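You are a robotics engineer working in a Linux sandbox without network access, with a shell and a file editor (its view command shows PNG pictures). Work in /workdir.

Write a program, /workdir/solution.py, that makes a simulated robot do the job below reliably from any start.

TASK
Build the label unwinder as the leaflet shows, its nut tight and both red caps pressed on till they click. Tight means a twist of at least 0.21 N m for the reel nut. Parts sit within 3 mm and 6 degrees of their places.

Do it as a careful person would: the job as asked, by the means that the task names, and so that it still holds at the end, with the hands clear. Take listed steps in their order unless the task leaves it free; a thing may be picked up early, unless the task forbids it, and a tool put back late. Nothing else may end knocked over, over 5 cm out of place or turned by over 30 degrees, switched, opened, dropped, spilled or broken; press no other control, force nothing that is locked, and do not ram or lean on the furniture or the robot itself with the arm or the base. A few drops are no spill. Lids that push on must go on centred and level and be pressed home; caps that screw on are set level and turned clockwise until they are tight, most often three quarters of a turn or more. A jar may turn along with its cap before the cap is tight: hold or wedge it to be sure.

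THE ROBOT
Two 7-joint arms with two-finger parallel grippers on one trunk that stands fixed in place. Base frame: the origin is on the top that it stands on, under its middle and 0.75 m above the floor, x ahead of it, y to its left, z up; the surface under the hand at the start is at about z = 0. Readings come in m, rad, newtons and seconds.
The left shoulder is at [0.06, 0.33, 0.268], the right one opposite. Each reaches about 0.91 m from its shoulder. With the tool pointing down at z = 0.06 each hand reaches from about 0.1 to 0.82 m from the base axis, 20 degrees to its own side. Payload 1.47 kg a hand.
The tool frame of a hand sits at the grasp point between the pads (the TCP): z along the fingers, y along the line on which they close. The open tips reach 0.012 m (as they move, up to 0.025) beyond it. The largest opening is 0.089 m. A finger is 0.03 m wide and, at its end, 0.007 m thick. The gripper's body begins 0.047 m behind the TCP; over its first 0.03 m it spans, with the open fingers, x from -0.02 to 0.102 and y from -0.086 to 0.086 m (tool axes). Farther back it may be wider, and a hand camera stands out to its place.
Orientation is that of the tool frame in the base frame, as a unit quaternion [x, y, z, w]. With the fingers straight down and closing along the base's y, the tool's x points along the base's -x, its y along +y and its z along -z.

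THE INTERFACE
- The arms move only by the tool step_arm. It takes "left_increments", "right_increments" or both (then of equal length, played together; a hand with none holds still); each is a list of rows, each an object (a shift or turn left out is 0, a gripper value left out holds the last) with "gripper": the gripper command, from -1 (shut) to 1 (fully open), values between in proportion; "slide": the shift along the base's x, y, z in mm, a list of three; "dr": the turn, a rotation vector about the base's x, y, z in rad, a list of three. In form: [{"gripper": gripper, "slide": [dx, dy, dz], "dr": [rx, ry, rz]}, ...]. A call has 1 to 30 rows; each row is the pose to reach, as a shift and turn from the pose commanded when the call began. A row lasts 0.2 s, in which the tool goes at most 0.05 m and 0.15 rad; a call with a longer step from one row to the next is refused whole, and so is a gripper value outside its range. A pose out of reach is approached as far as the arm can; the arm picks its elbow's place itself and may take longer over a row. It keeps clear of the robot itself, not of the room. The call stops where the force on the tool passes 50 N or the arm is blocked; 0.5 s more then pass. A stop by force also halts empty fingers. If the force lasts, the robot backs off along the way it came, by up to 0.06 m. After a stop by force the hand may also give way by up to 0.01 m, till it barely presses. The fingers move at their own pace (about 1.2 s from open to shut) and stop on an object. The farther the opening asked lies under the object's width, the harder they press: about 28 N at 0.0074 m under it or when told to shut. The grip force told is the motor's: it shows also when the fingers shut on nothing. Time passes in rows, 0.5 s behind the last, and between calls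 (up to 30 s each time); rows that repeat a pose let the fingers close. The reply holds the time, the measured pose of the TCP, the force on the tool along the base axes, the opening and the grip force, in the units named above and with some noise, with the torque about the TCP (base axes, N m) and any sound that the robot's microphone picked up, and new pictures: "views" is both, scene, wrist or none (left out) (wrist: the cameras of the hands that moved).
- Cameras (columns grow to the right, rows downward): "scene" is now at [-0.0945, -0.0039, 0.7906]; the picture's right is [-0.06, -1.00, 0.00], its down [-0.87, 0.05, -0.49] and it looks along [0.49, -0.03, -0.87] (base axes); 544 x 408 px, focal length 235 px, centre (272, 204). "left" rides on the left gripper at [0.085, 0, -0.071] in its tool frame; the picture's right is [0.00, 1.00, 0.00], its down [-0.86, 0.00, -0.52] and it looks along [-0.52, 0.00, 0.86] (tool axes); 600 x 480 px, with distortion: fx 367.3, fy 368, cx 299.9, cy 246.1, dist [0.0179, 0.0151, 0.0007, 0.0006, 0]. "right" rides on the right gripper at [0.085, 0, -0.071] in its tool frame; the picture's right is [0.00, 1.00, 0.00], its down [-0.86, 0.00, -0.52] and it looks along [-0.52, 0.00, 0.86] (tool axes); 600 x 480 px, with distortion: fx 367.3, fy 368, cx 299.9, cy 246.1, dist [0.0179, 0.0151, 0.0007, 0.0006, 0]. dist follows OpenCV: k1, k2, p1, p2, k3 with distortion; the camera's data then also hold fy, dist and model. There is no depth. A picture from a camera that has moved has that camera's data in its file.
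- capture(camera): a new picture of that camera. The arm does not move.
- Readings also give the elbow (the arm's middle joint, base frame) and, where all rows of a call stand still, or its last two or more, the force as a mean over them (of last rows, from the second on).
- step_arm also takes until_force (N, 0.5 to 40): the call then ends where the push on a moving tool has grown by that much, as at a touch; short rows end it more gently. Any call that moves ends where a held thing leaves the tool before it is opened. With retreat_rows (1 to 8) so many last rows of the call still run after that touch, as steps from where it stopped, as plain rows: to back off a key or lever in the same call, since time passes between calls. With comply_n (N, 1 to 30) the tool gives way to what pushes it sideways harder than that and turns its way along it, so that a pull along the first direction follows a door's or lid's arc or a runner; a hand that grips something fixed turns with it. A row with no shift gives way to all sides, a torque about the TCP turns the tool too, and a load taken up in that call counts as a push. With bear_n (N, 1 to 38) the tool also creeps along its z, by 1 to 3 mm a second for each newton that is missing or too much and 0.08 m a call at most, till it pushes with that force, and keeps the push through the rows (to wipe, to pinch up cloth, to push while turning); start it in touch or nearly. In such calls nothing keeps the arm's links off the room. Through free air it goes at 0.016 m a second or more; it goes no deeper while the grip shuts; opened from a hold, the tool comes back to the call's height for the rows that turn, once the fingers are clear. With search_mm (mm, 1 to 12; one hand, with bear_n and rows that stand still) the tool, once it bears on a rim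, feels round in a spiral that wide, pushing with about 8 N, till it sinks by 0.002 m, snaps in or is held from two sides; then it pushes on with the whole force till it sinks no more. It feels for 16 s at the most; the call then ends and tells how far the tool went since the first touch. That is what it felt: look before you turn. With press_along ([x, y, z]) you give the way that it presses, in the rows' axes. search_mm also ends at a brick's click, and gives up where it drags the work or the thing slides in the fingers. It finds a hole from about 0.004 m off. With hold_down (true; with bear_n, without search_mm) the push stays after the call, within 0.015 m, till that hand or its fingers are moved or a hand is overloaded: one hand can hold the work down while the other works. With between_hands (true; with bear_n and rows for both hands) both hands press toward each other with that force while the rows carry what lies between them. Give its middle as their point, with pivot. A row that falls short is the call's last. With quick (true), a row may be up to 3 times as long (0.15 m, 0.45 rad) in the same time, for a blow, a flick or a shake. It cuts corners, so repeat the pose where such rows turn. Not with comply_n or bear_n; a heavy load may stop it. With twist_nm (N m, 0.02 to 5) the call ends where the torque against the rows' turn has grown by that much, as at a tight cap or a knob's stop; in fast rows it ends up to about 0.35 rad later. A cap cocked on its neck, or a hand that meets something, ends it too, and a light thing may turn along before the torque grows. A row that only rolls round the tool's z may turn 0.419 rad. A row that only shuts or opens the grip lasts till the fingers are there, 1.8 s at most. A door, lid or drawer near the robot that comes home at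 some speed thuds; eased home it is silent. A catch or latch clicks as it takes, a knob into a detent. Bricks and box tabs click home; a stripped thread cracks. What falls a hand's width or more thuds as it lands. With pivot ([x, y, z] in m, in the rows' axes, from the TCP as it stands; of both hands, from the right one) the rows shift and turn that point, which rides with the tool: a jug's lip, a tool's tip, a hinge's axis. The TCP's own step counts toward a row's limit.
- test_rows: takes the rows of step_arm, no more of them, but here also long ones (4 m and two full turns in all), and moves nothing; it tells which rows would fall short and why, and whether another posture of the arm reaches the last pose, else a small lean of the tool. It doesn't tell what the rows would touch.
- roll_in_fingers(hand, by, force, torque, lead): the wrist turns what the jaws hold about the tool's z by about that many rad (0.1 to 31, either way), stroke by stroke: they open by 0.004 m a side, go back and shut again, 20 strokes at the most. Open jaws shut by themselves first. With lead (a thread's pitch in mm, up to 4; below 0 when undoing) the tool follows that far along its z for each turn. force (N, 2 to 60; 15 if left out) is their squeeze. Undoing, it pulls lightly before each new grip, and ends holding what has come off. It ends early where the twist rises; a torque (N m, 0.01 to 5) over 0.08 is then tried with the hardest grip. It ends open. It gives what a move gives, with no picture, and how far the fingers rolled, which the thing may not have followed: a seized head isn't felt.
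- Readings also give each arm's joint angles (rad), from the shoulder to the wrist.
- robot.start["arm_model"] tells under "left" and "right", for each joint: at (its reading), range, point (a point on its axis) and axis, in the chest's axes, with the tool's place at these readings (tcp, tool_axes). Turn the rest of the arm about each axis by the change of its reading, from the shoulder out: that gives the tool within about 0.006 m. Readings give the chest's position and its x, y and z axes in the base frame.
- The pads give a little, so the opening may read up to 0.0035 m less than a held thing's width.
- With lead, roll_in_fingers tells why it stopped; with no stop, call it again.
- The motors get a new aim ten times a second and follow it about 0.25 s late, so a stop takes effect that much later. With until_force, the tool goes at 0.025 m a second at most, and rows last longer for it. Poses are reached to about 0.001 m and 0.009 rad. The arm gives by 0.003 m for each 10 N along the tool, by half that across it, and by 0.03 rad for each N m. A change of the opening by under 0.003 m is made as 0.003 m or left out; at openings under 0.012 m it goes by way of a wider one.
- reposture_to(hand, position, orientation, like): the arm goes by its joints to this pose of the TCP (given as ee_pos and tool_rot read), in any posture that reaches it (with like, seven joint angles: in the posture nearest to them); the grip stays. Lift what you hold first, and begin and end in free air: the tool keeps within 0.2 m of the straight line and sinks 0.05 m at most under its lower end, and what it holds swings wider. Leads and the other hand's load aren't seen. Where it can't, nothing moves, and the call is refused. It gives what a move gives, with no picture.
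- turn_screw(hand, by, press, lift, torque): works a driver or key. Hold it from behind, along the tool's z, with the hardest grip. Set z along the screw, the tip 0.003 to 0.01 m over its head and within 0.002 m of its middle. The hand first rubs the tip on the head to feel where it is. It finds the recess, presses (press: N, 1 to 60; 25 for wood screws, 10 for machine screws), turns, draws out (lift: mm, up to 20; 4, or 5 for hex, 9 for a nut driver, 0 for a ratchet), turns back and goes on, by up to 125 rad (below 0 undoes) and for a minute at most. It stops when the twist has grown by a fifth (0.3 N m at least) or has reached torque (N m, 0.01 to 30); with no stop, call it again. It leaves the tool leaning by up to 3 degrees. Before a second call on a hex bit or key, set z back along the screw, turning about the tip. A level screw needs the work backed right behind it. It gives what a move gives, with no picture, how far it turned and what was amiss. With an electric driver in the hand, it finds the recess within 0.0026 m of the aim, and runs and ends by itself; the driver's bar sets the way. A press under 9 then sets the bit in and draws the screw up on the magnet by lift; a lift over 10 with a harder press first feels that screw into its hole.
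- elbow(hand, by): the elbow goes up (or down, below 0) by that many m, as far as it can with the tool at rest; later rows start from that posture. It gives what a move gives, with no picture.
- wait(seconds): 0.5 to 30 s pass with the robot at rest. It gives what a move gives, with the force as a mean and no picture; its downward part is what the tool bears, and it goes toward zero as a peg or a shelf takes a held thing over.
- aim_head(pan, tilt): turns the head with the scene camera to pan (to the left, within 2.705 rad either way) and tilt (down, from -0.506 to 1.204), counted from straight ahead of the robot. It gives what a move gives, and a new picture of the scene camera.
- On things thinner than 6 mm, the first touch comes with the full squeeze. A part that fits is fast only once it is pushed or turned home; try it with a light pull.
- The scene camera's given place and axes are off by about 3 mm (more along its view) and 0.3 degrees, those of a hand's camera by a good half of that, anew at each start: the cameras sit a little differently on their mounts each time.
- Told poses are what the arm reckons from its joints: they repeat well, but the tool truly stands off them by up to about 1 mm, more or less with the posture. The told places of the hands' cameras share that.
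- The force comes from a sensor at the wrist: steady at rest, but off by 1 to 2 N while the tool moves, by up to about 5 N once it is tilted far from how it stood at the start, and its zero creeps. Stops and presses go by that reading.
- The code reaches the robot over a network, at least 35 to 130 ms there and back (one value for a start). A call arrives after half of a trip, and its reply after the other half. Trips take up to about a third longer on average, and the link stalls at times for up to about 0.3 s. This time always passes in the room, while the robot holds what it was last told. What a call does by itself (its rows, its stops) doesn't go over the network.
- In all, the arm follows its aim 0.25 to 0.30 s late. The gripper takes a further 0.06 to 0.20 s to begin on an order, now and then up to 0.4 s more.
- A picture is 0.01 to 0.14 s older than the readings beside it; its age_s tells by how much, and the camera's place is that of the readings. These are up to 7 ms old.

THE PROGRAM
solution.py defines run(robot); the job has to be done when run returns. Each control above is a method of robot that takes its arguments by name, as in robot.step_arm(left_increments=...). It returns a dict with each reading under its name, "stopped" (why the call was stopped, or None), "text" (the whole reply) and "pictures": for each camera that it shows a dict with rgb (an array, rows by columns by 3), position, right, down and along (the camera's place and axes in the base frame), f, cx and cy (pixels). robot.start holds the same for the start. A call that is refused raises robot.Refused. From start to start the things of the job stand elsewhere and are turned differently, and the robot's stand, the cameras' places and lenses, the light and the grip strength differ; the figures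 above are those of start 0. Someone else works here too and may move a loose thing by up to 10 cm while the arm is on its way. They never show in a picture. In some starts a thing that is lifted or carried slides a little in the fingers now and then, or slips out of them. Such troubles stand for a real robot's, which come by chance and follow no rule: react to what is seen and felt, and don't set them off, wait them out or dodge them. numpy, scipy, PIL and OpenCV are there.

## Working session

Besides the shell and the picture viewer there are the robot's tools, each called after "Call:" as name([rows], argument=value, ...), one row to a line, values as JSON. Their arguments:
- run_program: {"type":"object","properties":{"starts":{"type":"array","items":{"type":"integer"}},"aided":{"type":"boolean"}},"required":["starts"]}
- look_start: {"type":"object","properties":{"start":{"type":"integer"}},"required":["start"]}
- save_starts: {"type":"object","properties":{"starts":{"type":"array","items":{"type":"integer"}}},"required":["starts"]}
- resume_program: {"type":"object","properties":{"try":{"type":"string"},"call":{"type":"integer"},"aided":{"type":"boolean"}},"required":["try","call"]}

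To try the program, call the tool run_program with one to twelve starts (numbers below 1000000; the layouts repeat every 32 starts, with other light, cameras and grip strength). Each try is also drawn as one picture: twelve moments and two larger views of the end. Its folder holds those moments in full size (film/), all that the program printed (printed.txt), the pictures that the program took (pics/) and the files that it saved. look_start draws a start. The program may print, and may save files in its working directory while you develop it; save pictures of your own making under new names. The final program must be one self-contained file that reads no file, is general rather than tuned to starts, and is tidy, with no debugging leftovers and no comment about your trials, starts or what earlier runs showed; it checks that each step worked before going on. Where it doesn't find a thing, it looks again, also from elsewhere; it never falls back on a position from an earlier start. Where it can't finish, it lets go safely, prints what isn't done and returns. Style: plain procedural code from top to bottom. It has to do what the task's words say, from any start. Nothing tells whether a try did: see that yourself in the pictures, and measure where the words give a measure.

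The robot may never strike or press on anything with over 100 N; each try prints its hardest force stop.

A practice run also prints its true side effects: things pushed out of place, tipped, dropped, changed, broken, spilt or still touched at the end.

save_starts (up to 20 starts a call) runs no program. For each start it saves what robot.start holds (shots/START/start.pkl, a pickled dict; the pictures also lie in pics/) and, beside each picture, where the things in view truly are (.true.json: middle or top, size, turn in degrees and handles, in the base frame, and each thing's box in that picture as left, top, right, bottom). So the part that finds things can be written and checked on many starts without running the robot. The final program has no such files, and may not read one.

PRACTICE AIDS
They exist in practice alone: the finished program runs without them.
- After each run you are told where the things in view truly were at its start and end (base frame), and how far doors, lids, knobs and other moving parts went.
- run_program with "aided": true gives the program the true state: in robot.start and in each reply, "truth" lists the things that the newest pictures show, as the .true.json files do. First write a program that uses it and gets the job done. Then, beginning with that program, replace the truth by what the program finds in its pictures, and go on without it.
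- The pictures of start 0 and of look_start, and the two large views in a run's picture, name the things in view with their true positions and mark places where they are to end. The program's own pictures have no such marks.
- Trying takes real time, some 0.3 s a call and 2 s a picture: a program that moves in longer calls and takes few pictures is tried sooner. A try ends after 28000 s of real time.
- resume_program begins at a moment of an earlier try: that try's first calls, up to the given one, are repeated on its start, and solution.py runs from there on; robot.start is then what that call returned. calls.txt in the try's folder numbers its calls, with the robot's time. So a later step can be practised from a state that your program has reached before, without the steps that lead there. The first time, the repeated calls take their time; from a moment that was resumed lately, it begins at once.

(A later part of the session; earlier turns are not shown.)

```bash
cd /workdir && cat src/e_see.py src/f_find.py
```

```text
# ---------------------------------------------------------------- pictures and their colours

def project(picture, points):
    """The pixels at which points show, and their depths."""
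    local = (points - picture["position"]) @ picture["axes"]
    depth = np.maximum(local[..., 2], 0.005)
    return local[..., :2] / depth[..., None] * picture["f"] + picture["centre"], depth


def rays(picture, stride):
    """The direction of sight for every so many pixels."""
    rows, columns = picture["clear"].shape
    pixels = np.stack(np.meshgrid(np.arange(stride // 2, columns, stride), np.arange(stride // 2, rows, stride)), -1)
    flat = (pixels - picture["centre"]) / picture["f"]
    return np.concatenate([flat, np.ones_like(flat[..., :1])], -1) @ picture["axes"].T


def on_table(picture, stride):
    sight = rays(picture, stride)
    return picture["position"] - sight * picture["position"][2] / np.minimum(sight[..., 2:], -0.05)


def sample(image, pixels):
    flat = pixels.reshape(-1, pixels.shape[-2], 2).astype(np.float32)
    values = np.concatenate([cv2.remap(image, flat[i:i + 30000], None, cv2.INTER_LINEAR)
                             for i in range(0, len(flat), 30000)])
    return values.reshape(pixels.shape[:-1] + image.shape[2:])


def mount(picture):
    """Sets the camera's place from the told one and what is known of its mount."""
    picture["position"] = picture["told"] + picture["axes"] @ state["mount"].get(picture["camera"], np.zeros(3))


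def table_colour(picture, chroma):
    """The table's colour as this camera shows it; all other colours are judged against it."""
    ground = on_table(picture, 4)
    values = chroma[2::4, 2::4][(picture["clear"][2::4, 2::4] > 0) & (length(ground - [0.3, -0.05, 0]) < 0.45)]
    colour = state["table colour"].get(picture["camera"])
    if colour is None:
        counts, reds, blues = np.histogram2d(*values.T, 50, [(-0.3, 0.1), (-0.2, 0.2)])
        peak = np.unravel_index(cv2.GaussianBlur(counts, (0, 0), 1.2).argmax(), counts.shape)
        colour = state["table colour"][picture["camera"]] = np.array([reds[peak[0]], blues[peak[1]]]) + 0.004
    for _ in range(3):
        close = values[length(values - colour) < 0.03]
        colour = (close.sum(0) + 300 * colour) / (len(close) + 300)
    return colour


def develop(camera, raw):
    """Makes a camera's picture ready for measuring: no distortion, the hand masked, colours balanced."""
    rgb = raw["rgb"].astype(np.float32)
    lens = np.array([[raw["f"], 0, raw["cx"]], [0, raw.get("fy", raw["f"]), raw["cy"]], [0, 0, 1]])
    plain = np.array([[raw["f"], 0, raw["cx"]], [0, raw["f"], raw["cy"]], [0, 0, 1]])
    maps = cv2.initUndistortRectifyMap(lens, np.array(raw.get("dist", np.zeros(5)), float), None, plain,
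                                       rgb.shape[1::-1], cv2.CV_32FC1)
    rgb = cv2.remap(rgb, *maps, cv2.INTER_CUBIC, borderMode=cv2.BORDER_REPLICATE).clip(0, 255)
    axes = Rotation.from_matrix(np.column_stack([raw["right"], raw["down"], raw["along"]])).as_matrix()
    picture = dict(camera=camera, told=np.array(raw["position"]), axes=axes, f=raw["f"], lens=plain, maps={},
                   centre=plain[:2, 2], rgb=cv2.GaussianBlur(rgb, (0, 0), 0.7), clear=np.zeros(rgb.shape[:2], np.float32))
    mount(picture)
    picture["clear"][4:-4, 4:-4] = 1
    if camera in HANDS:
        tcp, frame = pose_of(camera)
        picture["tool"] = (tcp, frame)
        balls = hand_balls(opening_of(camera))
        balls = balls[balls[:, 2] > -0.06]
        for pixel, depth, radius in zip(*project(picture, tcp + balls[:, :3] @ frame.T), balls[:, 3]):
            cv2.circle(picture["clear"], pixel.round().astype(int).tolist(),
                       int((radius + 0.003) / depth * picture["f"]), 0, -1)
        if state["load"][camera]:
            pixels = project(picture, tcp + load_balls(state["load"][camera])[:, :3] @ frame.T)[0]
            hull = cv2.convexHull(pixels.round().astype(np.int32))
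            cv2.fillConvexPoly(picture["clear"], hull, 0)
            cv2.polylines(picture["clear"], [hull], True, 0, 16)
    logs = np.log(cv2.GaussianBlur(rgb, (0, 0), 1.3 if camera in HANDS else 0.7) + 4)
    chroma = logs[..., [0, 2]] - logs[..., [1]]
    picture.update(light=logs.mean(2), chroma=(chroma - table_colour(picture, chroma)).astype(np.float32))
    return picture


def ramp(values, low, high):
    return np.clip((values - low) / (high - low), 0, 1)


def likeness(picture, material):
    """For each pixel, from 0 to 1, how much it looks like the material."""
    if material not in picture["maps"]:
        red, blue = picture["chroma"][..., 0], picture["chroma"][..., 1]

        def near(red_there, blue_there, radius):
            return ramp(np.hypot(red - red_there, blue - blue_there), 1.8 * radius, radius)

        if material == "table":
            value = near(0, 0, 0.03)
        elif material == "wood":
            value = near(0.25, -0.29, 0.08)
        elif material == "grey":
            value = near(0.035, 0.075, 0.032)
        elif material == "white":
            value = np.maximum(near(0.09, -0.055, 0.038), near(0.13, -0.13, 0.038))
        elif material == "red":
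            value = ramp(red, 0.38, 0.58) * ramp(blue + 0.6 * red, -0.1, 0.05)
        elif material == "teal":
            value = ramp(red, -0.08, -0.2)
        elif material == "brass":
            value = ramp(blue, -0.42, -0.58) * ramp(red + 0.5 * blue, 0.2, 0.1)
        else:
            size = 2 * int(0.022 * picture["f"] / picture["position"][2]) + 1
            darker = cv2.morphologyEx(picture["light"], cv2.MORPH_BLACKHAT, np.ones((size, size), np.uint8))
            value = np.maximum(ramp(darker, 0.15, 0.35) * near(0.07, 0.03, 0.11), near(0.08, 0.04, 0.022))
        picture["maps"][material] = value.astype(np.float32)
    return picture["maps"][material]


def open_view(picture, solids):
    """The pixels that show neither the hand nor one of the solids."""
    covered = hidden(picture["position"], on_table(picture, 4), solids, -0.004)
    return picture["clear"] * cv2.resize((~covered).astype(np.float32), picture["clear"].shape[::-1])


# ---------------------------------------------------------------- rough search by colour

def layers(pictures, masks, material, corner, size, step, heights):
    """For level planes over the table: how much each spot looks like the material, as a mean of the pictures."""
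    total, weight = np.zeros((2, len(heights), size, size), np.float32)
    for picture, mask in zip(pictures, masks):
        both = np.dstack([likeness(picture, material) * mask, mask])
        for i, height in enumerate(heights):
            plane = np.column_stack([[0, step, 0], [step, 0, 0], corner + height * UP - picture["position"]])
            warped = cv2.warpPerspective(both, picture["lens"] @ picture["axes"].T @ plane, (size, size),
                                         flags=cv2.INTER_LINEAR | cv2.WARP_INVERSE_MAP)
            total[i] += warped[..., 0]
            weight[i] += warped[..., 1]
    return (total + 0.002) / (weight + 0.01)


def sweep(pictures, masks, marks, poses, middle, radius, step):
    """Slides a pattern over the table within `radius` of the middle, once for each pose (height, frame).

    The marks are groups (material, points, weight). Gives the places tried and a score for each pose and place."""
    reach = max(length(points).max() for _, points, _ in marks)
    rim, span = int(reach / step) + 2, 2 * int(radius / step) + 1
    corner = (middle - step * (rim + span // 2)) * [1, 1, 0]
    scores = np.zeros((len(poses), span, span), np.float32)
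    for material, points, weight in marks:
        cells = np.round(np.array([points @ frame.T + height * UP for height, frame in poses]) / step).astype(int)
        levels, index = np.unique(cells[..., 2], return_inverse=True)
        volume = layers(pictures, masks, material, corner, span + 2 * rim, step, levels * step) * (weight / len(points))
        for score, spots, planes in zip(scores, cells + rim, index.reshape(len(poses), -1)):
            for (x, y, _), plane in zip(spots, planes):
                score += volume[plane, x:x + span, y:y + span]
    grid = np.stack(np.meshgrid(np.arange(span), np.arange(span), [0], indexing="ij"), -1)[:, :, 0]
    return corner + step * (grid + [rim, rim, 0]), scores


# ---------------------------------------------------------------- exact fit by edges

@functools.cache
def sharp_edges(kind):
    """Points on the rims and edges of a shape, with the direction of the edge at each."""
    points, tangents = [], []
    for solid in SHAPES[kind] + OPENINGS.get(kind, []):
        half = solid["half"]
        sides = (-1, 1) if half[2] else (0,)
        if solid["round"]:
            angles = np.linspace(0, 2 * np.pi, 16 if half[0] < 0.006 else 48, endpoint=False)
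            edges = [(heading(angles) + side * UP, heading(angles + np.pi / 2)) for side in sides]
        else:
            edges = []
            for axis in np.flatnonzero(half):
                along = np.eye(3)[axis]
                shares = np.linspace(-1, 1, 26 if half[axis] > 0.018 else 6)[1:-1, None]
                corners = {tuple([x, y, z] * (1 - along)) for x in (-1, 1) for y in (-1, 1) for z in sides}
                edges += [(corner + shares * along, np.tile(along, (len(shares), 1))) for corner in sorted(corners)]
        points += [solid["centre"] + (line * half) @ solid["frame"].T for line, _ in edges]
        tangents += [direction @ solid["frame"].T for _, direction in edges]
    return np.vstack(points), np.vstack(tangents)


def visible_edges(kind, eyes):
    """For each eye, given in the shape's axes: edge points, their directions, and which of them it sees."""
    points, tangents = ([np.broadcast_to(values, (len(eyes),) + values.shape)] for values in sharp_edges(kind))
    for solid in SHAPES[kind]:
        if solid["round"]:
            radius, _, half = solid["half"]
            towards = eyes - solid["centre"]
            spread = np.arccos(np.minimum(1, radius / length(towards[:, :2])))
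            levels = np.linspace(-half, half, 18 if half > 0.012 else 7 if half > 0.003 else 3)[1:-1, None] * UP
            for side in (-1, 1):
                points.append(solid["centre"] + radius * heading(bearing(towards) + side * spread)[:, None] + levels)
                tangents.append(np.broadcast_to(UP, points[-1].shape))
    points = np.concatenate(points, 1)
    return points, np.concatenate(tangents, 1), ~hidden(eyes[:, None], points, SHAPES[kind])


def match_edges(kind, places, frames, picture, reach, occluders):
    """Looks, for each pose, across every visible edge for the nearest clear step in the picture.

    Gives the edge points, how each one's pixel moves with it, its distance from the step (px),
    the step's strength from 0 to 1, and which points could be judged at all."""
    eye = picture["position"]
    points, tangents, seen = visible_edges(kind, apply(np.swapaxes(frames, 1, 2), eye - places))
    points = places[:, None] + points @ np.swapaxes(frames, 1, 2)
    pixels, depth = project(picture, points)
    seen &= sample(picture["clear"], pixels) > 0.99
    seen[seen] = ~hidden(eye, points[seen], occluders)
    gradient, miss, strength = np.zeros(points.shape), np.zeros(seen.shape), np.zeros(seen.shape)
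    if seen.any():
        along = unit(project(picture, points + 0.0005 * tangents @ np.swapaxes(frames, 1, 2))[0] - pixels)[seen]
        across, pixels = along[:, ::-1] * [1, -1], pixels[seen]
        pace = max(1, reach / 5)
        offsets = pace * np.arange(-np.ceil(reach / pace) - 2, np.ceil(reach / pace) + 3)
        line = pixels[:, None] + offsets[:, None] * across[:, None]
        profile = sum(sample(picture["rgb"], line + aside * along[:, None]) for aside in (-1.2, 0, 1.2)) / 3
        steps = length(profile[:, 2:] - profile[:, :-2]) / (profile.mean((1, 2))[:, None] + 25)
        before, here, after = steps[:, :-2], steps[:, 1:-1], steps[:, 2:]
        clear = ((here >= before) & (here > after)) * here ** 2 / (here ** 2 + (0.07 * pace ** 2) ** 2)
        best = np.arange(len(here)), (clear * np.exp(-(offsets[2:-2] / reach) ** 2)).argmax(1)
        bend = np.minimum(before[best] - 2 * here[best] + after[best], -1e-6)
        miss[seen] = offsets[2:-2][best[1]] + pace * np.clip(0.5 * (before[best] - after[best]) / bend, -0.5, 0.5)
        strength[seen] = clear[best]
        inward = -np.sum(across * (pixels - picture["centre"]), 1, keepdims=True)
        gradient[seen] = np.hstack([picture["f"] * across, inward]) @ picture["axes"].T / depth[seen, None]
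    return points, gradient, miss, strength, seen


def fit(kind, places, frames, pictures, leeway, occluders, reaches, nudges=0.0, enough=0.14):
    """Draws each pose, from a start that is nudged off it, onto the edges in the pictures.

    Leeway and nudges are six numbers: a shift and a turn. Each picture may be off by a little of its own.
    Gives the new places and frames and, from 0 to 1, how well the pictures bear out each pose;
    that takes at least the share `enough` of its edges in view."""
    places, first = np.reshape(places, (-1, 3)), np.reshape(frames, (-1, 3, 3))
    stiffness = 3 / np.square(list(leeway) + [0.0005] * 3 * len(pictures))
    change = np.zeros((len(places), len(stiffness)))
    change[:, :6] = nudges
    for reach in reaches:
        frames = turn(change[:, 3:6]) @ first
        normal, pull = np.tile(np.diag(stiffness), (len(places), 1, 1)), -stiffness * change
        found = tried = 0
        for i, picture in enumerate(pictures):
            own = slice(6 + 3 * i, 9 + 3 * i)
            middles = places + change[:, :3] + change[:, own]
            points, gradient, miss, strength, seen = match_edges(kind, middles, frames, picture, reach, occluders)
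            rows = np.zeros(seen.shape + stiffness.shape)
            rows[..., :3] = rows[..., own] = gradient
            rows[..., 3:6] = np.cross(points - middles[:, None], gradient)
            weighted = np.swapaxes(rows * (strength / (1 + (miss / max(0.7, reach / 2)) ** 2))[..., None], 1, 2)
            normal += weighted @ rows
            pull += apply(weighted, miss)
            found, tried = found + np.sum(strength * np.exp(-(miss / 1.2) ** 2), 1), tried + seen.sum(1)
        change += np.linalg.solve(normal, pull[..., None])[..., 0]
    shifts = change[:, :3] + change[:, 6:].reshape(len(places), -1, 3).mean(1)
    return places + shifts, turn(change[:, 3:6]) @ first, found / np.maximum(tried, enough * seen.shape[1])


def scatter(spread, count):
    """Nudges of up to `spread`; the first is none."""
    return np.random.default_rng(0).uniform(-1, 1, (count, 6)) * spread * (np.arange(count) > 0)[:, None]


def settle(item, pictures, leeway, spread, occluders, turns=(0,), count=12):
    """Fits a thing from many starts round its supposed pose, and gives it with the pose that suits best."""
    frames = np.repeat(item["frame"] @ turn(np.outer(turns, UP)), count, 0)
    places, frames, support = fit(item["kind"], [item["place"]] * len(frames), frames, pictures, leeway, occluders,
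                                  (8, 6, 4, 3, 2, 1.5, 1.5, 1.5), np.tile(scatter(spread, count), (len(turns), 1)))
    best = support.argmax()
    return dict(item, place=places[best], frame=frames[best], support=float(support[best]))


# ---------------------------------------------------------------- finding the fixtures

def outline(half_x, half_y, height):
    """Points along a level rectangle."""
    share = np.linspace(-1, 1, 9)[:-1]
    corners = np.concatenate([np.column_stack([share, -np.ones(8)]), np.column_stack([np.ones(8), share])])
    return np.column_stack([np.vstack([corners, -corners]) * [half_x, half_y], np.full(32, height)])


def fixture_marks(kind):
    """What colours to expect in and round the leaflet, a board or the base."""
    if kind == "leaflet":
        def sheet(across, up):
            return np.array([[a, u, 0] for a in across for u in up]) @ SHAPES[kind][0]["frame"].T + 0.0055 * UP
        along = np.linspace(-0.2, 0.2, 15)
        border = np.vstack([sheet(along, [0.007]), sheet([-0.203, 0.203], np.linspace(0.02, 0.3, 10))])
        beside = np.vstack([sheet(along, [0]) - [0, 0.009, 0], sheet([-0.218, 0.218], [0.005, 0.02, 0.035, 0.05])])
        return [("white", border, 1), ("white", sheet(along, [0.08, 0.16, 0.24]), 0.5), ("table", beside, 1)]
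    half_x, half_y, half_z = SHAPES[kind][0]["half"]
    top = SHAPES[kind][0]["centre"][2] + half_z
    inside = np.vstack([outline(half_x - 0.007, half_y - 0.007, top), outline(half_x / 2, half_y / 2, top)])
    around = outline(half_x + 0.010, half_y + 0.010, 0.0)
    if kind == "base":
        return [("grey", inside, 1), ("table", around, 0.5)]
    return [("wood", inside, 1), ("teal", inside, 1.2 if kind == "reel board" else -1),
            ("table", inside, -1), ("table", around, 0.6)]


def rough_fixture(kind, pictures, middle, radius, solids):
    """The best place and turn for the leaflet, a board or the base, by colour alone."""
    masks = [open_view(picture, solids) for picture in pictures]
    poses = [(0.0, turn(yaw * UP)) for yaw in np.radians(np.arange(-180 if kind == "leaflet" else 0, 180, 3))]
    places, scores = sweep(pictures, masks, fixture_marks(kind), poses, middle, radius, 0.004)
    best = np.unravel_index(scores.argmax(), scores.shape)
    return thing(kind, places[best[1:]], poses[best[0]][1], support=float(scores[best]))


def exact_fixture(item, pictures, solids):
    """Refines a roughly known fixture, whichever way round it lies."""
    turns = np.pi * np.array({"leaflet": [0], "guide board": [0, 0.5, 1, 1.5]}.get(item["kind"], [0, 1]))
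    return settle(item, pictures, [0.02, 0.02, 0.004, 0.004, 0.004, 0.1], [0.005, 0.005, 0.003, 0, 0, 0.02], solids, turns)


def calibrate(hand, pictures, sightings):
    """Finds how far the hand's camera sits off its told place, from where the base shows from several sides."""
    rows = [np.hstack([np.eye(3)[:, :2], -picture["axes"]]) for picture in pictures] + [0.1 * np.eye(5)[2:]]
    seen = [item["place"] - picture["position"] + picture["told"] for item, picture in zip(sightings, pictures)]
    solution = np.linalg.lstsq(np.vstack(rows), np.concatenate(seen + [np.zeros(3)]), rcond=None)[0]
    state["mount"][hand] = solution[2:]
    for picture in pictures:
        mount(picture)
    return np.append(solution[:2], 0)


# ---------------------------------------------------------------- finding the parts

MATERIALS = dict(bush="brass", disc="teal", roll="white", nut="black", roller="white", cap="red", base="black")


def depth_below(kind, frames):
    """How far a part reaches below its middle when it is turned so."""
    return -(frames[..., 2, :] @ skin(kind).T).min(-1)


def rest_poses(kind):
    """Ways in which a part may stand, lean or lie on the table or a board: rows of height and frame."""
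    rings = [(0, 1), (22, 8), (46, 10), (70, 14), (90, 16)]
    if kind in ("nut", "cap"):
        rings += [(120, 10), (150, 6), (180, 1)]
    axes = [np.sin(tilt) * heading(yaw) + np.cos(tilt) * UP for degrees, count in rings
            for tilt in [np.radians(degrees)] for yaw in np.arange(count) * 2 * np.pi / count]
    return [(depth_below(kind, frame) + floor, frame) for frame in frame_along(axes) for floor in (0, BOARD_TOP)]


def part_marks(kind):
    """Points within the part, which show its colour, and points round it, which don't."""
    solid = max(SHAPES[kind], key=lambda solid: solid["half"][0])
    radius, _, half = solid["half"]
    ring = heading(np.arange(10) * np.pi / 5)
    levels = np.linspace(-1, 1, 2 + int(half / 0.008)) * max(half - 0.002, 0)
    inside = np.vstack([solid["centre"] + (radius - 0.002) * ring + level * UP for level in levels])
    around = np.vstack([solid["centre"] + (radius + 0.008) * ring + level * UP for level in levels[[0, -1]]])
    return [(MATERIALS[kind], inside, 1), (MATERIALS[kind], around, -0.7)]


def colour_match(kind, places, frames, pictures, masks):
    """How well the part's colour fills each pose in the pictures, from 0 to 1."""
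    material, inside, _ = part_marks(kind)[0]
    total = weight = 0
    for picture, mask in zip(pictures, masks):
        pixels = project(picture, places[:, None] + inside @ np.swapaxes(frames, 1, 2))[0]
        total = total + sample(likeness(picture, material) * mask, pixels).sum(1)
        weight = weight + sample(mask, pixels).sum(1)
    return total / np.maximum(weight, 0.8 * len(inside))


def best_pose(kind, places, frames, pictures, masks, solids):
    """Fits a part from all these starts, then again from round the best of them."""
    nudges = 0.0
    for spread, count, reaches in ((0, 0, (12, 9, 7, 5, 3, 2)), (1, 10, (9, 7, 5, 4, 3, 2, 1.5)), (0.4, 4, (4, 3, 2, 1.5))):
        if count:
            places, frames = np.repeat(places[:4], count, 0), np.repeat(frames[:4], count, 0)
            nudges = np.tile(scatter(spread * np.repeat([0.004, 0.3], 3), count), (len(places) // count, 1))
        places, frames, support = fit(kind, places, frames, pictures, [0.01, 0.01, 0.004, 0.5, 0.5, 0.5],
                                      solids, reaches, nudges, 0.6)
        support *= 0.4 + 0.6 * ramp(colour_match(kind, places, frames, pictures, masks), 0.1, 0.7)
        room = distance_to(places[:, None] + skin(kind) @ np.swapaxes(frames, 1, 2), [TABLE] + solids).min(1)
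        support *= ramp(room, -0.008, -0.003) * (0.97 + 0.03 * frames[:, 2, 2])
        order = np.argsort(-support)
        places, frames = places[order], frames[order]
        if support.max() > 0.8:
            break
    return thing(kind, places[0], frames[0], support=float(support.max()))


def find_part(kind, pictures, middle, radius, skip=()):
    """The likeliest pose of a further such part within `radius` of the middle, with its support from 0 to 1."""
    alike = [item for item in others(skip) if MATERIALS.get(item["kind"]) == MATERIALS[kind] or item["kind"] == "leaflet"]
    masks = [open_view(picture, TRUNK + [solid for item in alike for solid in body(item)]) for picture in pictures]
    solids = covers(skip, middle, radius + 0.15)
    poses = rest_poses(kind)
    heights, frames = map(np.array, zip(*poses))
    places, scores = sweep(pictures, masks, part_marks(kind), poses, middle, radius, 0.003)
    places, scores = places.reshape(-1, 3), scores.reshape(len(poses), -1)
    promise, best = scores.max(0), thing(kind, middle, np.eye(3), support=0.0)
    for _ in range(6):
        if best["support"] > 0.68 or promise.max() < max(0.12, 0.4 * scores.max()):
            break
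        apart = length(places - places[promise.argmax()])
        near = np.flatnonzero(apart < 0.012)
        marks = scores[:, near].max(1)
        chosen = np.arange(0, len(poses), 2) + marks.reshape(-1, 2).argmax(1)
        chosen = np.union1d(chosen[marks[chosen] > marks.max() - 0.3], [0, 1])
        starts = places[near[scores[chosen][:, near].argmax(1)]] + heights[chosen, None] * UP
        best = max(best, best_pose(kind, starts, frames[chosen], pictures, masks, solids), key=lambda t: t["support"])
        promise[apart < 0.02] = 0
    return at_rest(best)


def at_rest(item):
    """Tidies a part's pose: a part with like ends has its axis upward, and one that is all but upright stands so."""
    axis = item["frame"][:, 2]
    if item["kind"] in ("bush", "roller") and axis[2] < 0:
        axis = -axis
    place = item["place"].copy()
    if axis[2] > np.cos(0.04):
        axis = UP
        floors = np.array([0, BOARD_TOP, BASE_TOP]) + depth_below(item["kind"], np.eye(3))
        nearest = floors[np.abs(floors - place[2]).argmin()]
        place[2] = nearest if abs(nearest - place[2]) < 0.003 else place[2]
    return dict(item, place=place, frame=frame_along(axis))
```

```bash
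cd /workdir && cat src/g_look.py src/h_plan.py
```

```text
# ---------------------------------------------------------------- looking

CAMERA = np.array([0.085, 0.0, -0.071])
WIDE_VIEW = (0.33, 0.33)
BASE_VIEW = (0.26, 0.4)
CLOSE_VIEW = (0.18, 0.5)
BOARD_PARTS = {"reel board": ("disc", "disc", "roll", "bush"), "guide board": ("cap", "cap", "roller", "roller", "nut")}


def snap(camera):
    return develop(camera, command("capture", camera=camera)["pictures"][camera])


def viewpoints(hand, target, distance, slant, skip=()):
    """Postures from which the hand's camera sees the target, `slant` off the tool's z; each with its cost."""
    options = [(yaw, lean, stretch) for yaw in np.arange(24) * np.pi / 12
               for lean in (0, 0.25, -0.25) for stretch in (1, 1.25, 1.6)]
    frames = np.array([hand_frame(yaw, lean) for yaw, lean, _ in options])
    _, leans, stretches = np.transpose(options)
    sights = frames @ [-np.sin(slant), 0, np.cos(slant)]
    eyes = target - distance * stretches[:, None] * sights
    joints, gaps = postures(hand, eyes - frames @ CAMERA, frames, carried_balls(hand), obstacles(hand))
    costs = 2 * np.abs(leans) + 2.5 * (stretches - 1) + 0.12 * np.abs(joints - joints_of(hand)).max(1)
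    around = target + np.vstack([np.zeros(3), 0.008 * heading(np.arange(4) * np.pi / 2)])
    costs += 3 * hidden(eyes[:, None], around, covers(skip, target, 0.3)).mean(1)
    return joints, sights, np.where(gaps > 0.015, costs, np.inf)


def views(hand, target, view, count, skip=()):
    """Takes pictures of the target from sides that lie well apart."""
    pictures = []
    while len(pictures) < count:
        joints, sights, costs = viewpoints(hand, target, *view, skip)
        for picture in pictures:
            apart = length(sights - unit(target - picture["position"]))
            costs = costs + 4 * np.maximum(0, 1 - apart / (1.5 * np.sin(view[1])))
        goal = next((joints[i] for i in np.argsort(costs)[:20] if np.isfinite(costs[i]) and route(hand, joints[i])), None)
        if goal is None:
            raise Trouble(f"the {hand} hand finds no place to look from")
        travel(hand, goal)
        pictures.append(snap(hand))
    return pictures


def viewer(target, view):
    """The hand that has the better choice of views of the target; it is made ready."""
    choice = {hand: np.sum(viewpoints(hand, target, *view)[2] < 1.2) * (1.5 if hand == state["active"] else 1)
              for hand in HANDS}
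    return use(max(choice, key=choice.get))


def use(hand):
    """Gives the table to this hand; the first time, its camera is measured against the base."""
    park(HANDS[hand == "left"])
    state["active"] = hand
    if hand not in state["mount"]:
        find_base(hand, 0.04)
    return hand


def move_base(place, frame):
    """Notes where the base stands, and with it all that is fitted to it."""
    frame = turn(bearing(frame[:, 0]) * UP)
    base = known("base")[0]
    base.update(place=place * [1, 1, 0], frame=frame)
    for item in state["things"]:
        if "seat" in item:
            item.update(place=point_of(base, item["seat"]), frame=frame)


def find_base(hand, radius):
    """Finds the base within `radius` of its last place, from three sides."""
    base = known("base")[0]
    fitted = [item for item in state["things"] if "seat" in item]
    solids = covers([base] + fitted, base["place"], 0.35)
    for reach in (radius, 0.14, 0.14):
        pictures = views(hand, base["place"] + 0.04 * UP, BASE_VIEW, 3, [base] + fitted)
        rough = rough_fixture("base", pictures, base["place"], reach, solids)
        sightings = [exact_fixture(rough, [picture], solids) for picture in pictures]
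        best = max(sightings, key=lambda item: item["support"])
        move_base(best["place"], best["frame"])
        sightings = [sight_base(picture) for picture in pictures]
        if min(item["support"] for item in sightings) > 0.55 and length(best["place"] - rough["place"]) < 0.02:
            move_base(calibrate(hand, pictures, sightings), best["frame"])
            state["pictures"] += pictures
            return
    raise Trouble("the base is not to be found")


def sight_base(picture):
    """The base as this one picture shows it, close to where it is known to stand."""
    base = known("base")[0]
    return settle(base, [picture], [0.01, 0.01, 0.003, 0.006, 0.006, 0.05], [0.005, 0.005, 0.003, 0, 0, 0.03],
                  covers([base], base["place"], 0.35))


def inspect(item):
    """Looks at a loose part closely from two sides and notes its pose. Forgets it if it isn't there."""
    pictures = views(viewer(item["place"], CLOSE_VIEW), item["place"], CLOSE_VIEW, 2, [item])
    seen = find_part(item["kind"], pictures, item["place"], 0.03, [item])
    note("inspect", seen)
    item.update(seen, sure=seen["support"] > 0.55)
    if not item["sure"]:
        state["things"] = others([item])
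    return item["sure"]


def spot_part(kind, pictures, middle, radius):
    """Notes one more part of this kind from wide pictures, with a close look where they leave doubt."""
    item = find_part(kind, pictures, middle, radius)
    note("spot", item)
    if item["support"] < 0.42:
        return False
    state["things"].append(item)
    item["sure"] = item["support"] > 0.68 and item["frame"][2, 2] == 1
    return item["support"] > 0.68 or inspect(item)


def survey_board(board):
    """Measures a board and notes the parts on and round it that are still missing."""
    pictures = views(viewer(board["place"], WIDE_VIEW), board["place"], WIDE_VIEW, 2, [board])
    state["pictures"] += pictures
    solids = covers([board], board["place"], 0.35)
    seen = exact_fixture(rough_fixture(board["kind"], pictures, board["place"], 0.04, solids), pictures, solids)
    board.update(place=seen["place"] * [1, 1, 0], frame=turn(bearing(seen["frame"][:, 0]) * UP))
    leaflet = known("leaflet")[0]
    pictures_so_far = state["pictures"]
    seen = rough_fixture("leaflet", pictures_so_far, leaflet["place"], 0.03, TRUNK)
    leaflet.update(exact_fixture(seen, pictures_so_far[1:], body(known("base")[0])))
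    if board["kind"] == "guide board" and not known("plate"):
        plate = thing("plate", point_of(board, PLATE_IN_RACK), board["frame"], sure=True)
        state["things"].append(plate)
    for kind in BOARD_PARTS[board["kind"]]:
        if len(known(kind)) < BOARD_PARTS[board["kind"]].count(kind):
            spot_part(kind, pictures, board["place"], 0.19)


def survey():
    """Finds the leaflet, the base, the boards and the parts."""
    for hand in HANDS:
        park(hand)
    state["pictures"] = [snap("scene")]
    for kind in ("leaflet", "base") + BOARDS:
        item = rough_fixture(kind, state["pictures"], np.array([0.35, -0.02, 0]), 0.42, TRUNK + bodies())
        note("fixture", item)
        state["things"].append(item)
    for kind in BOARDS[::-1]:
        survey_board(known(kind)[0])


def search(kind, near):
    """Looks for a part that has gone astray: round its last place first, then further afield."""
    fixtures = [item["place"] for name in BOARDS + ("base",) for item in known(name)]
    around = [near + 0.2 * heading(angle) for angle in np.arange(6) * np.pi / 3]
    for middle in [near] + sorted(fixtures, key=lambda place: length(place - near)) + around:
        middle = middle * [1, 1, 0]
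        try:
            if spot_part(kind, views(viewer(middle, WIDE_VIEW), middle, WIDE_VIEW, 2), middle, 0.19):
                return
        except Trouble as trouble:
            print(trouble)
    raise Trouble(f"no {kind} is to be found")


# ---------------------------------------------------------------- planning grips and places

# Where the jaws take a part: its width there, the two ends of that stretch along its axis,
# and how far down the axis the fingertips go in a grip from the top.
GRIPS = dict(bush=(0.032, -0.006, 0.006, -0.0035), disc=(0.024, -0.0075, 0.0105, -0.001),
             roll=(0.056, -0.021, 0.021, -0.002), nut=(0.0275, -0.003, 0.008, -0.003),
             roller=(0.020, -0.0275, 0.0275, 0.005), cap=(0.016, -0.008, 0.006, -0.004),
             plate=(0.004, -0.030, 0.030, 0.006))
# The tilt from which a part that is let go falls back onto its foot.
STEADY = dict(bush=0.5, disc=0.3, roll=0.35, nut=0.4, roller=0.1, cap=0.4, plate=0.0)
PALM = 0.047
HOVER = 0.06
OVER_ALL = 0.12
RELEASE = 0.012


def in_hand(kind, slant, aside, depth, height):
    """A part between the pads, in the tool's axes. Its top leans towards the camera by `slant`; the point of its
    axis at `height` lies `aside` of the pads' middle and `depth` behind the fingertips."""
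    frame = turn([0, np.pi - slant, 0]) @ turn(np.pi / 2 * UP * (kind == "plate"))
    place = [aside, 0, tip_reach(GRIPS[kind][0]) - depth] - height * frame[:, 2]
    return thing(kind, place, frame, slant=slant)


@functools.cache
def holds(kind, straight):
    """Firm ways to hold a part, in line with the tool or else at a slant, each with its cost."""
    width, low, high, tips = GRIPS[kind]
    asides = (0, -0.004, 0.004, -0.008, 0.008)
    if straight:
        options = [(0, aside, depth, tips) for aside in asides + (-0.011, 0.011) for depth in (0, -0.002, -0.004)]
    else:
        slants = np.radians([20, 35, 45, 55, 65, 75, 90, 110, 135, 160, 180])
        heights = (low + high) / 2 + np.array([0, 0.014] if high > 0.025 else [0])
        options = [(side * slant, aside, depth, height) for side in (1, -1) for slant in slants
                   for aside in asides for depth in (0.003, 0.005, 0.007, 0.011, 0.02) for height in heights]
    found, balls = [], hand_balls(width + 0.004)
    for slant, aside, depth, height in options:
        load = in_hand(kind, slant, aside, depth, height)
        line = load["place"] + np.linspace(low, high, 25)[:, None] * load["frame"][:, 2]
        on_pad = (high - low) * np.mean((np.abs(line[:, 0]) < 0.0135) & (line[:, 2] < tip_reach(width) - 0.001))
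        if on_pad > 0.0045 and np.min(distance_to(balls[:, :3], body(load)) - balls[:, 3]) > 0:
            load["cost"] = 30 * abs(aside) + 80 * max(0, 0.012 - on_pad) + 100 * max(0, 0.007 * (not straight) - depth)
            found.append(load)
    return found


def floors():
    """The flat things that parts rest on, which the fingertips come close to."""
    return [TABLE] + [body(item)[0] for kind in BOARDS + ("base",) for item in known(kind)]


def grips(item, loads):
    """The ways to take a part, as one of these loads, that the hand has room for; each with its cost."""
    kind, width = item["kind"], GRIPS[item["kind"]][0]
    spins = turn(np.outer(np.arange(0, 24, 12 if kind == "plate" else 1) * np.pi / 12, UP))
    if kind in ("bush", "roller"):
        spins = np.concatenate([spins, turn([np.pi, 0, 0]) @ spins])
    frames = item["frame"] @ spins[:, None] @ np.array([load["frame"].T for load in loads])
    fit_for_use = (frames[..., 2, 2] < -np.cos(1.15)) & (np.abs(frames[..., 2, 1]) < 0.45) & (frames[..., 2, 0] > -0.8)
    loads, frames = [loads[i] for i in np.nonzero(fit_for_use)[1]], frames[fit_for_use]
    if not loads:
        return []
    places = item["place"] - apply(frames, np.array([load["place"] for load in loads]))
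    ground, standing = within(floors(), item["place"], 0.15), covers([item], item["place"], 0.25)
    costs = np.array([load["cost"] for load in loads]) + 2 * np.abs(frames[:, 2, 1]) + 0.3 * (1 + frames[:, 2, 2])
    for place, frame in state["failed grips"]:
        costs += 1.5 * (length(places - place) < 0.006) * (length(turn_between(frames, frame)) < 0.5)
    shut = balls_gap(places, frames, hand_balls(width), ground)
    found = []
    for spare in (0.016, 0.009, 0.005):
        balls, some = hand_balls(width + spare), np.flatnonzero(shut > 0.0008)
        low = np.minimum(shut[some], balls_gap(places[some], frames[some], balls, ground))
        gap = np.min([balls_gap(places[some] + offset, frames[some], balls, standing)
                      for offset in (0, -0.02 * frames[some, :, 2], -0.04 * frames[some, :, 2], 0.03 * UP)], 0)
        extra = 2 * ramp(gap, 0.008, 0) ** 2 + 0.4 * ramp(gap, 0.02, 0) + ramp(low, 0.003, 0) + ramp(spare, 0.016, 0) ** 2
        found += [dict(place=places[i], frame=frames[i], load=loads[i], opening=width + spare, cost=costs[i] + more)
                  for i, more, fine in zip(some, extra, (low > 0.0008) & (gap > 0.0005)) if fine]
    return found


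def reachable(hand, options, skip, offsets):
    """Those poses that the arm can take, also when shifted by the offsets; the first offset gives their joints."""
    if not options:
        return []
    places, frames = (np.array([option[key] for option in options]) for key in ("place", "frame"))
    wrist, solids = hand_balls(0.03)[-3:], obstacles(hand, skip)
    joints, gaps = zip(*(postures(hand, places + frames @ own + world, frames, wrist, solids) for own, world in offsets))
    gaps = np.min(gaps, 0)
    extra = ramp(gaps, 0.04, 0) + 0.06 * np.abs(joints[0] - joints_of(hand)).max(1) + 0.4 * (hand != state["active"])
    return sorted((dict(options[i], hand=hand, joints=joints[0][i], cost=options[i]["cost"] + extra[i])
                   for i in np.flatnonzero(gaps > 0.008)), key=lambda option: option["cost"])


def reachable_grips(hand, item, options):
    options = sorted(options, key=lambda option: option["cost"])[:500]
    return reachable(hand, options, [item], [(-HOVER * UP, 0), (0 * UP, 0), (0 * UP, HOVER * UP)])


def upright(load, yaw):
    """The tool's frame that holds its load upright, turned to yaw."""
    return turn(np.multiply.outer(yaw, UP)) @ load["frame"].T


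def release_height(load, seat):
    """How high a part's middle is when it is let go: on its seat, unless the spindle would meet the palm first."""
    over_spindle = np.array_equal(seat[:2], SPINDLE[:2])
    return max(seat[2], over_spindle * (SPINDLE[2] + 0.003 - PALM - load["place"][2]))


def entry_of(seat):
    """The top of the spindle, pin or slot that belongs to a seat."""
    return min([SPINDLE, SLOT, *PINS], key=lambda top: length((top - seat)[:2]))


def fittings(hand, load, seat):
    """The ways in which this hand can put its load on the seat, with the joints for a look beforehand."""
    kind, base = load["kind"], known("base")[0]
    yaws = bearing(base["frame"][:, 0]) + np.arange(0, 24, 12 if kind == "plate" else 1) * np.pi / 12
    frames = upright(load, yaws)
    height = release_height(load, seat)
    places = point_of(base, seat * [1, 1, 0] + height * UP) - frames @ load["place"]
    swings = np.linspace(-1, 1, 5) if kind == "nut" else [0]
    gaps = np.min([balls_gap(places, turn(swing * UP) @ frames, hand_balls(GRIPS[kind][0] + RELEASE), bodies())
                   for swing in swings], 0)
    towards = frames[:, :, 0] @ (base["place"] - point_of(base, seat))
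    costs = ramp(gaps, 0.01, 0) - 8 * np.minimum(towards, 0) + 0.4 * (frames[:, :, 0] @ base["frame"][:, 0]) ** 4
    options = [dict(place=place, frame=frame, yaw=yaw, cost=cost)
               for place, frame, yaw, cost, gap in zip(places, frames, yaws, costs, gaps) if gap > 0.0015]
    bottom, entry = height - depth_below(kind, np.eye(3)), entry_of(seat)[2]
    back = np.array([0.012 - SHAPES[kind][0]["half"][:2].max() * (1.3 if kind == "disc" else 1), 0, 0])
    look = max(entry + 0.04, OVER_ALL) - bottom
    return reachable(hand, options, [], [(back, look * UP), (0 * UP, (entry - bottom) * UP), (0 * UP, 0)])


def free_spots(kind, skip):
    """Level places on the table and the boards with nothing near, each with its distance from things."""
    base, scene = known("base")[0], state["pictures"][0]
    spots = np.array([[x, y, 0] for x in np.arange(0.1, 0.7, 0.025) for y in np.arange(-0.55, 0.45, 0.025)])
    radius = length(skin(kind)[:, :2]).max()
    slabs = [dict(solid, half=solid["half"] + UP) for solid in floors()[1:3]]
    edge = distance_to(spots, slabs)
    ground = sample(cv2.blur(likeness(scene, "table") * scene["clear"], (9, 9)), project(scene, spots)[0])
    close = distance_to(spots, slabs + body(base)) < 0.15
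    spots[edge < 0, 2] = BOARD_TOP
    room = distance_to(spots + 0.012 * UP, covers(skip, base["place"], 1) + walls())
    fine = (np.abs(edge) > radius + 0.012) & ((edge < 0) | (ground > 0.6)) & close & (room > radius + 0.03)
    return spots[fine], np.minimum(room, np.where(edge > 0, edge + 0.03, 1))[fine]


def stances(load):
    """Leans of the hand at which it can leave its load on a flat top, standing or else lying; cheapest first."""
    kind, found = load["kind"], []
    balls = np.vstack([hand_balls(GRIPS[kind][0]), hand_balls(GRIPS[kind][0] + RELEASE)])
    slant = np.arctan2(load["frame"][0, 2], -load["frame"][2, 2])
    for lean in np.append(np.radians(np.arange(-50, 70, 5)), np.clip(slant, -0.87, 1.15)):
        frame, tilt = hand_frame(0.0, lean), abs(wrap(slant - lean))
        height = depth_below(kind, frame @ load["frame"]) - frame[2] @ load["place"]
        drop = max(0, 0.0015 - np.min(height + balls[:, :3] @ frame[2] - balls[:, 3]))
        if tilt <= STEADY[kind]:
            cost = (tilt / max(STEADY[kind], 0.01)) ** 2
        elif abs(tilt - np.pi / 2) < 0.35 and kind not in ("bush", "disc"):
            cost = 5 + 4 * abs(tilt - np.pi / 2)
        else:
            continue
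        if drop < 0.003:
            found.append(dict(lean=lean, height=height + drop, drop=drop, cost=cost + 300 * drop + 0.6 * lean ** 2))
    return sorted(found, key=lambda stance: stance["cost"])


def resting_places(hand, load, seat, skip=()):
    """Where this hand can set its load down so that a hand that serves the seat can take it from above."""
    kind = load["kind"]
    spots, room = free_spots(kind, skip)
    straight = holds(kind, True)[0]
    served = np.zeros(len(spots), bool)
    for taker in HANDS:
        if fittings(taker, straight, seat):
            for yaw in (0.0, np.pi):
                frames = np.tile(hand_frame(yaw), (len(spots), 1, 1))
                served |= np.all([postures(taker, spots + height * UP, frames, hand_balls(0.05)[-6:],
                                           obstacles(taker, skip))[1] > 0.015 for height in (0.03, 0.13)], 0)
    costs = 8 * np.maximum(0, 0.09 - room) + length(spots - pose_of(hand)[0]) + 10 * ~served
    order = np.argsort(costs)[:60]
    balls = hand_balls(GRIPS[kind][0] + RELEASE)
    for stance in stances(load)[:12:2]:
        frames = np.repeat([hand_frame(yaw, stance["lean"]) for yaw in np.arange(12) * np.pi / 6], len(order), 0)
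        places = np.tile(spots[order], (12, 1)) - (frames @ load["place"]) * [1, 1, 0] + stance["height"] * UP
        gaps = balls_gap(places, frames, balls, covers(skip, known("base")[0]["place"], 1))
        gaps[balls_gap(places, frames, balls, floors()) < 0.001] = 0
        options = [dict(stance, place=place, frame=frame, cost=stance["cost"] + cost + ramp(gap, 0.03, 0))
                   for place, frame, cost, gap in zip(places, frames, np.tile(costs[order], 12), gaps) if gap > 0.008]
        options = reachable(hand, options, skip, [(0 * UP, 0.05 * UP), (0 * UP, 0), (-HOVER * UP, 0)])
        if options:
            return options
    return []


def plan_grip(item, seat):
    """The best way to take a part: straight, by a hand that can fit it, or else so as to set it down afresh."""
    kind = item["kind"]
    straight = grips(item, holds(kind, True))
    direct = [grip for hand in HANDS if fittings(hand, holds(kind, True)[0], seat)
              for grip in reachable_grips(hand, item, straight)[:30]]
    for grip in sorted(direct, key=lambda grip: grip["cost"]):
        if grip["cost"] < 3.2 and fittings(grip["hand"], grip["load"], seat):
            return dict(grip, direct=True)
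    loads = [dict(load, cost=load["cost"] + stance["cost"]) for load in holds(kind, True) + holds(kind, False)
             for stance in stances(load)[:1]]
    options = grips(item, loads)
    options = [grip for hand in HANDS for grip in reachable_grips(hand, item, options)[:8]]
    for grip in sorted(options, key=lambda grip: grip["cost"]):
        if resting_places(grip["hand"], grip["load"], seat, [item]):
            return dict(grip, direct=False, cost=grip["cost"] + 3)
    return None
```

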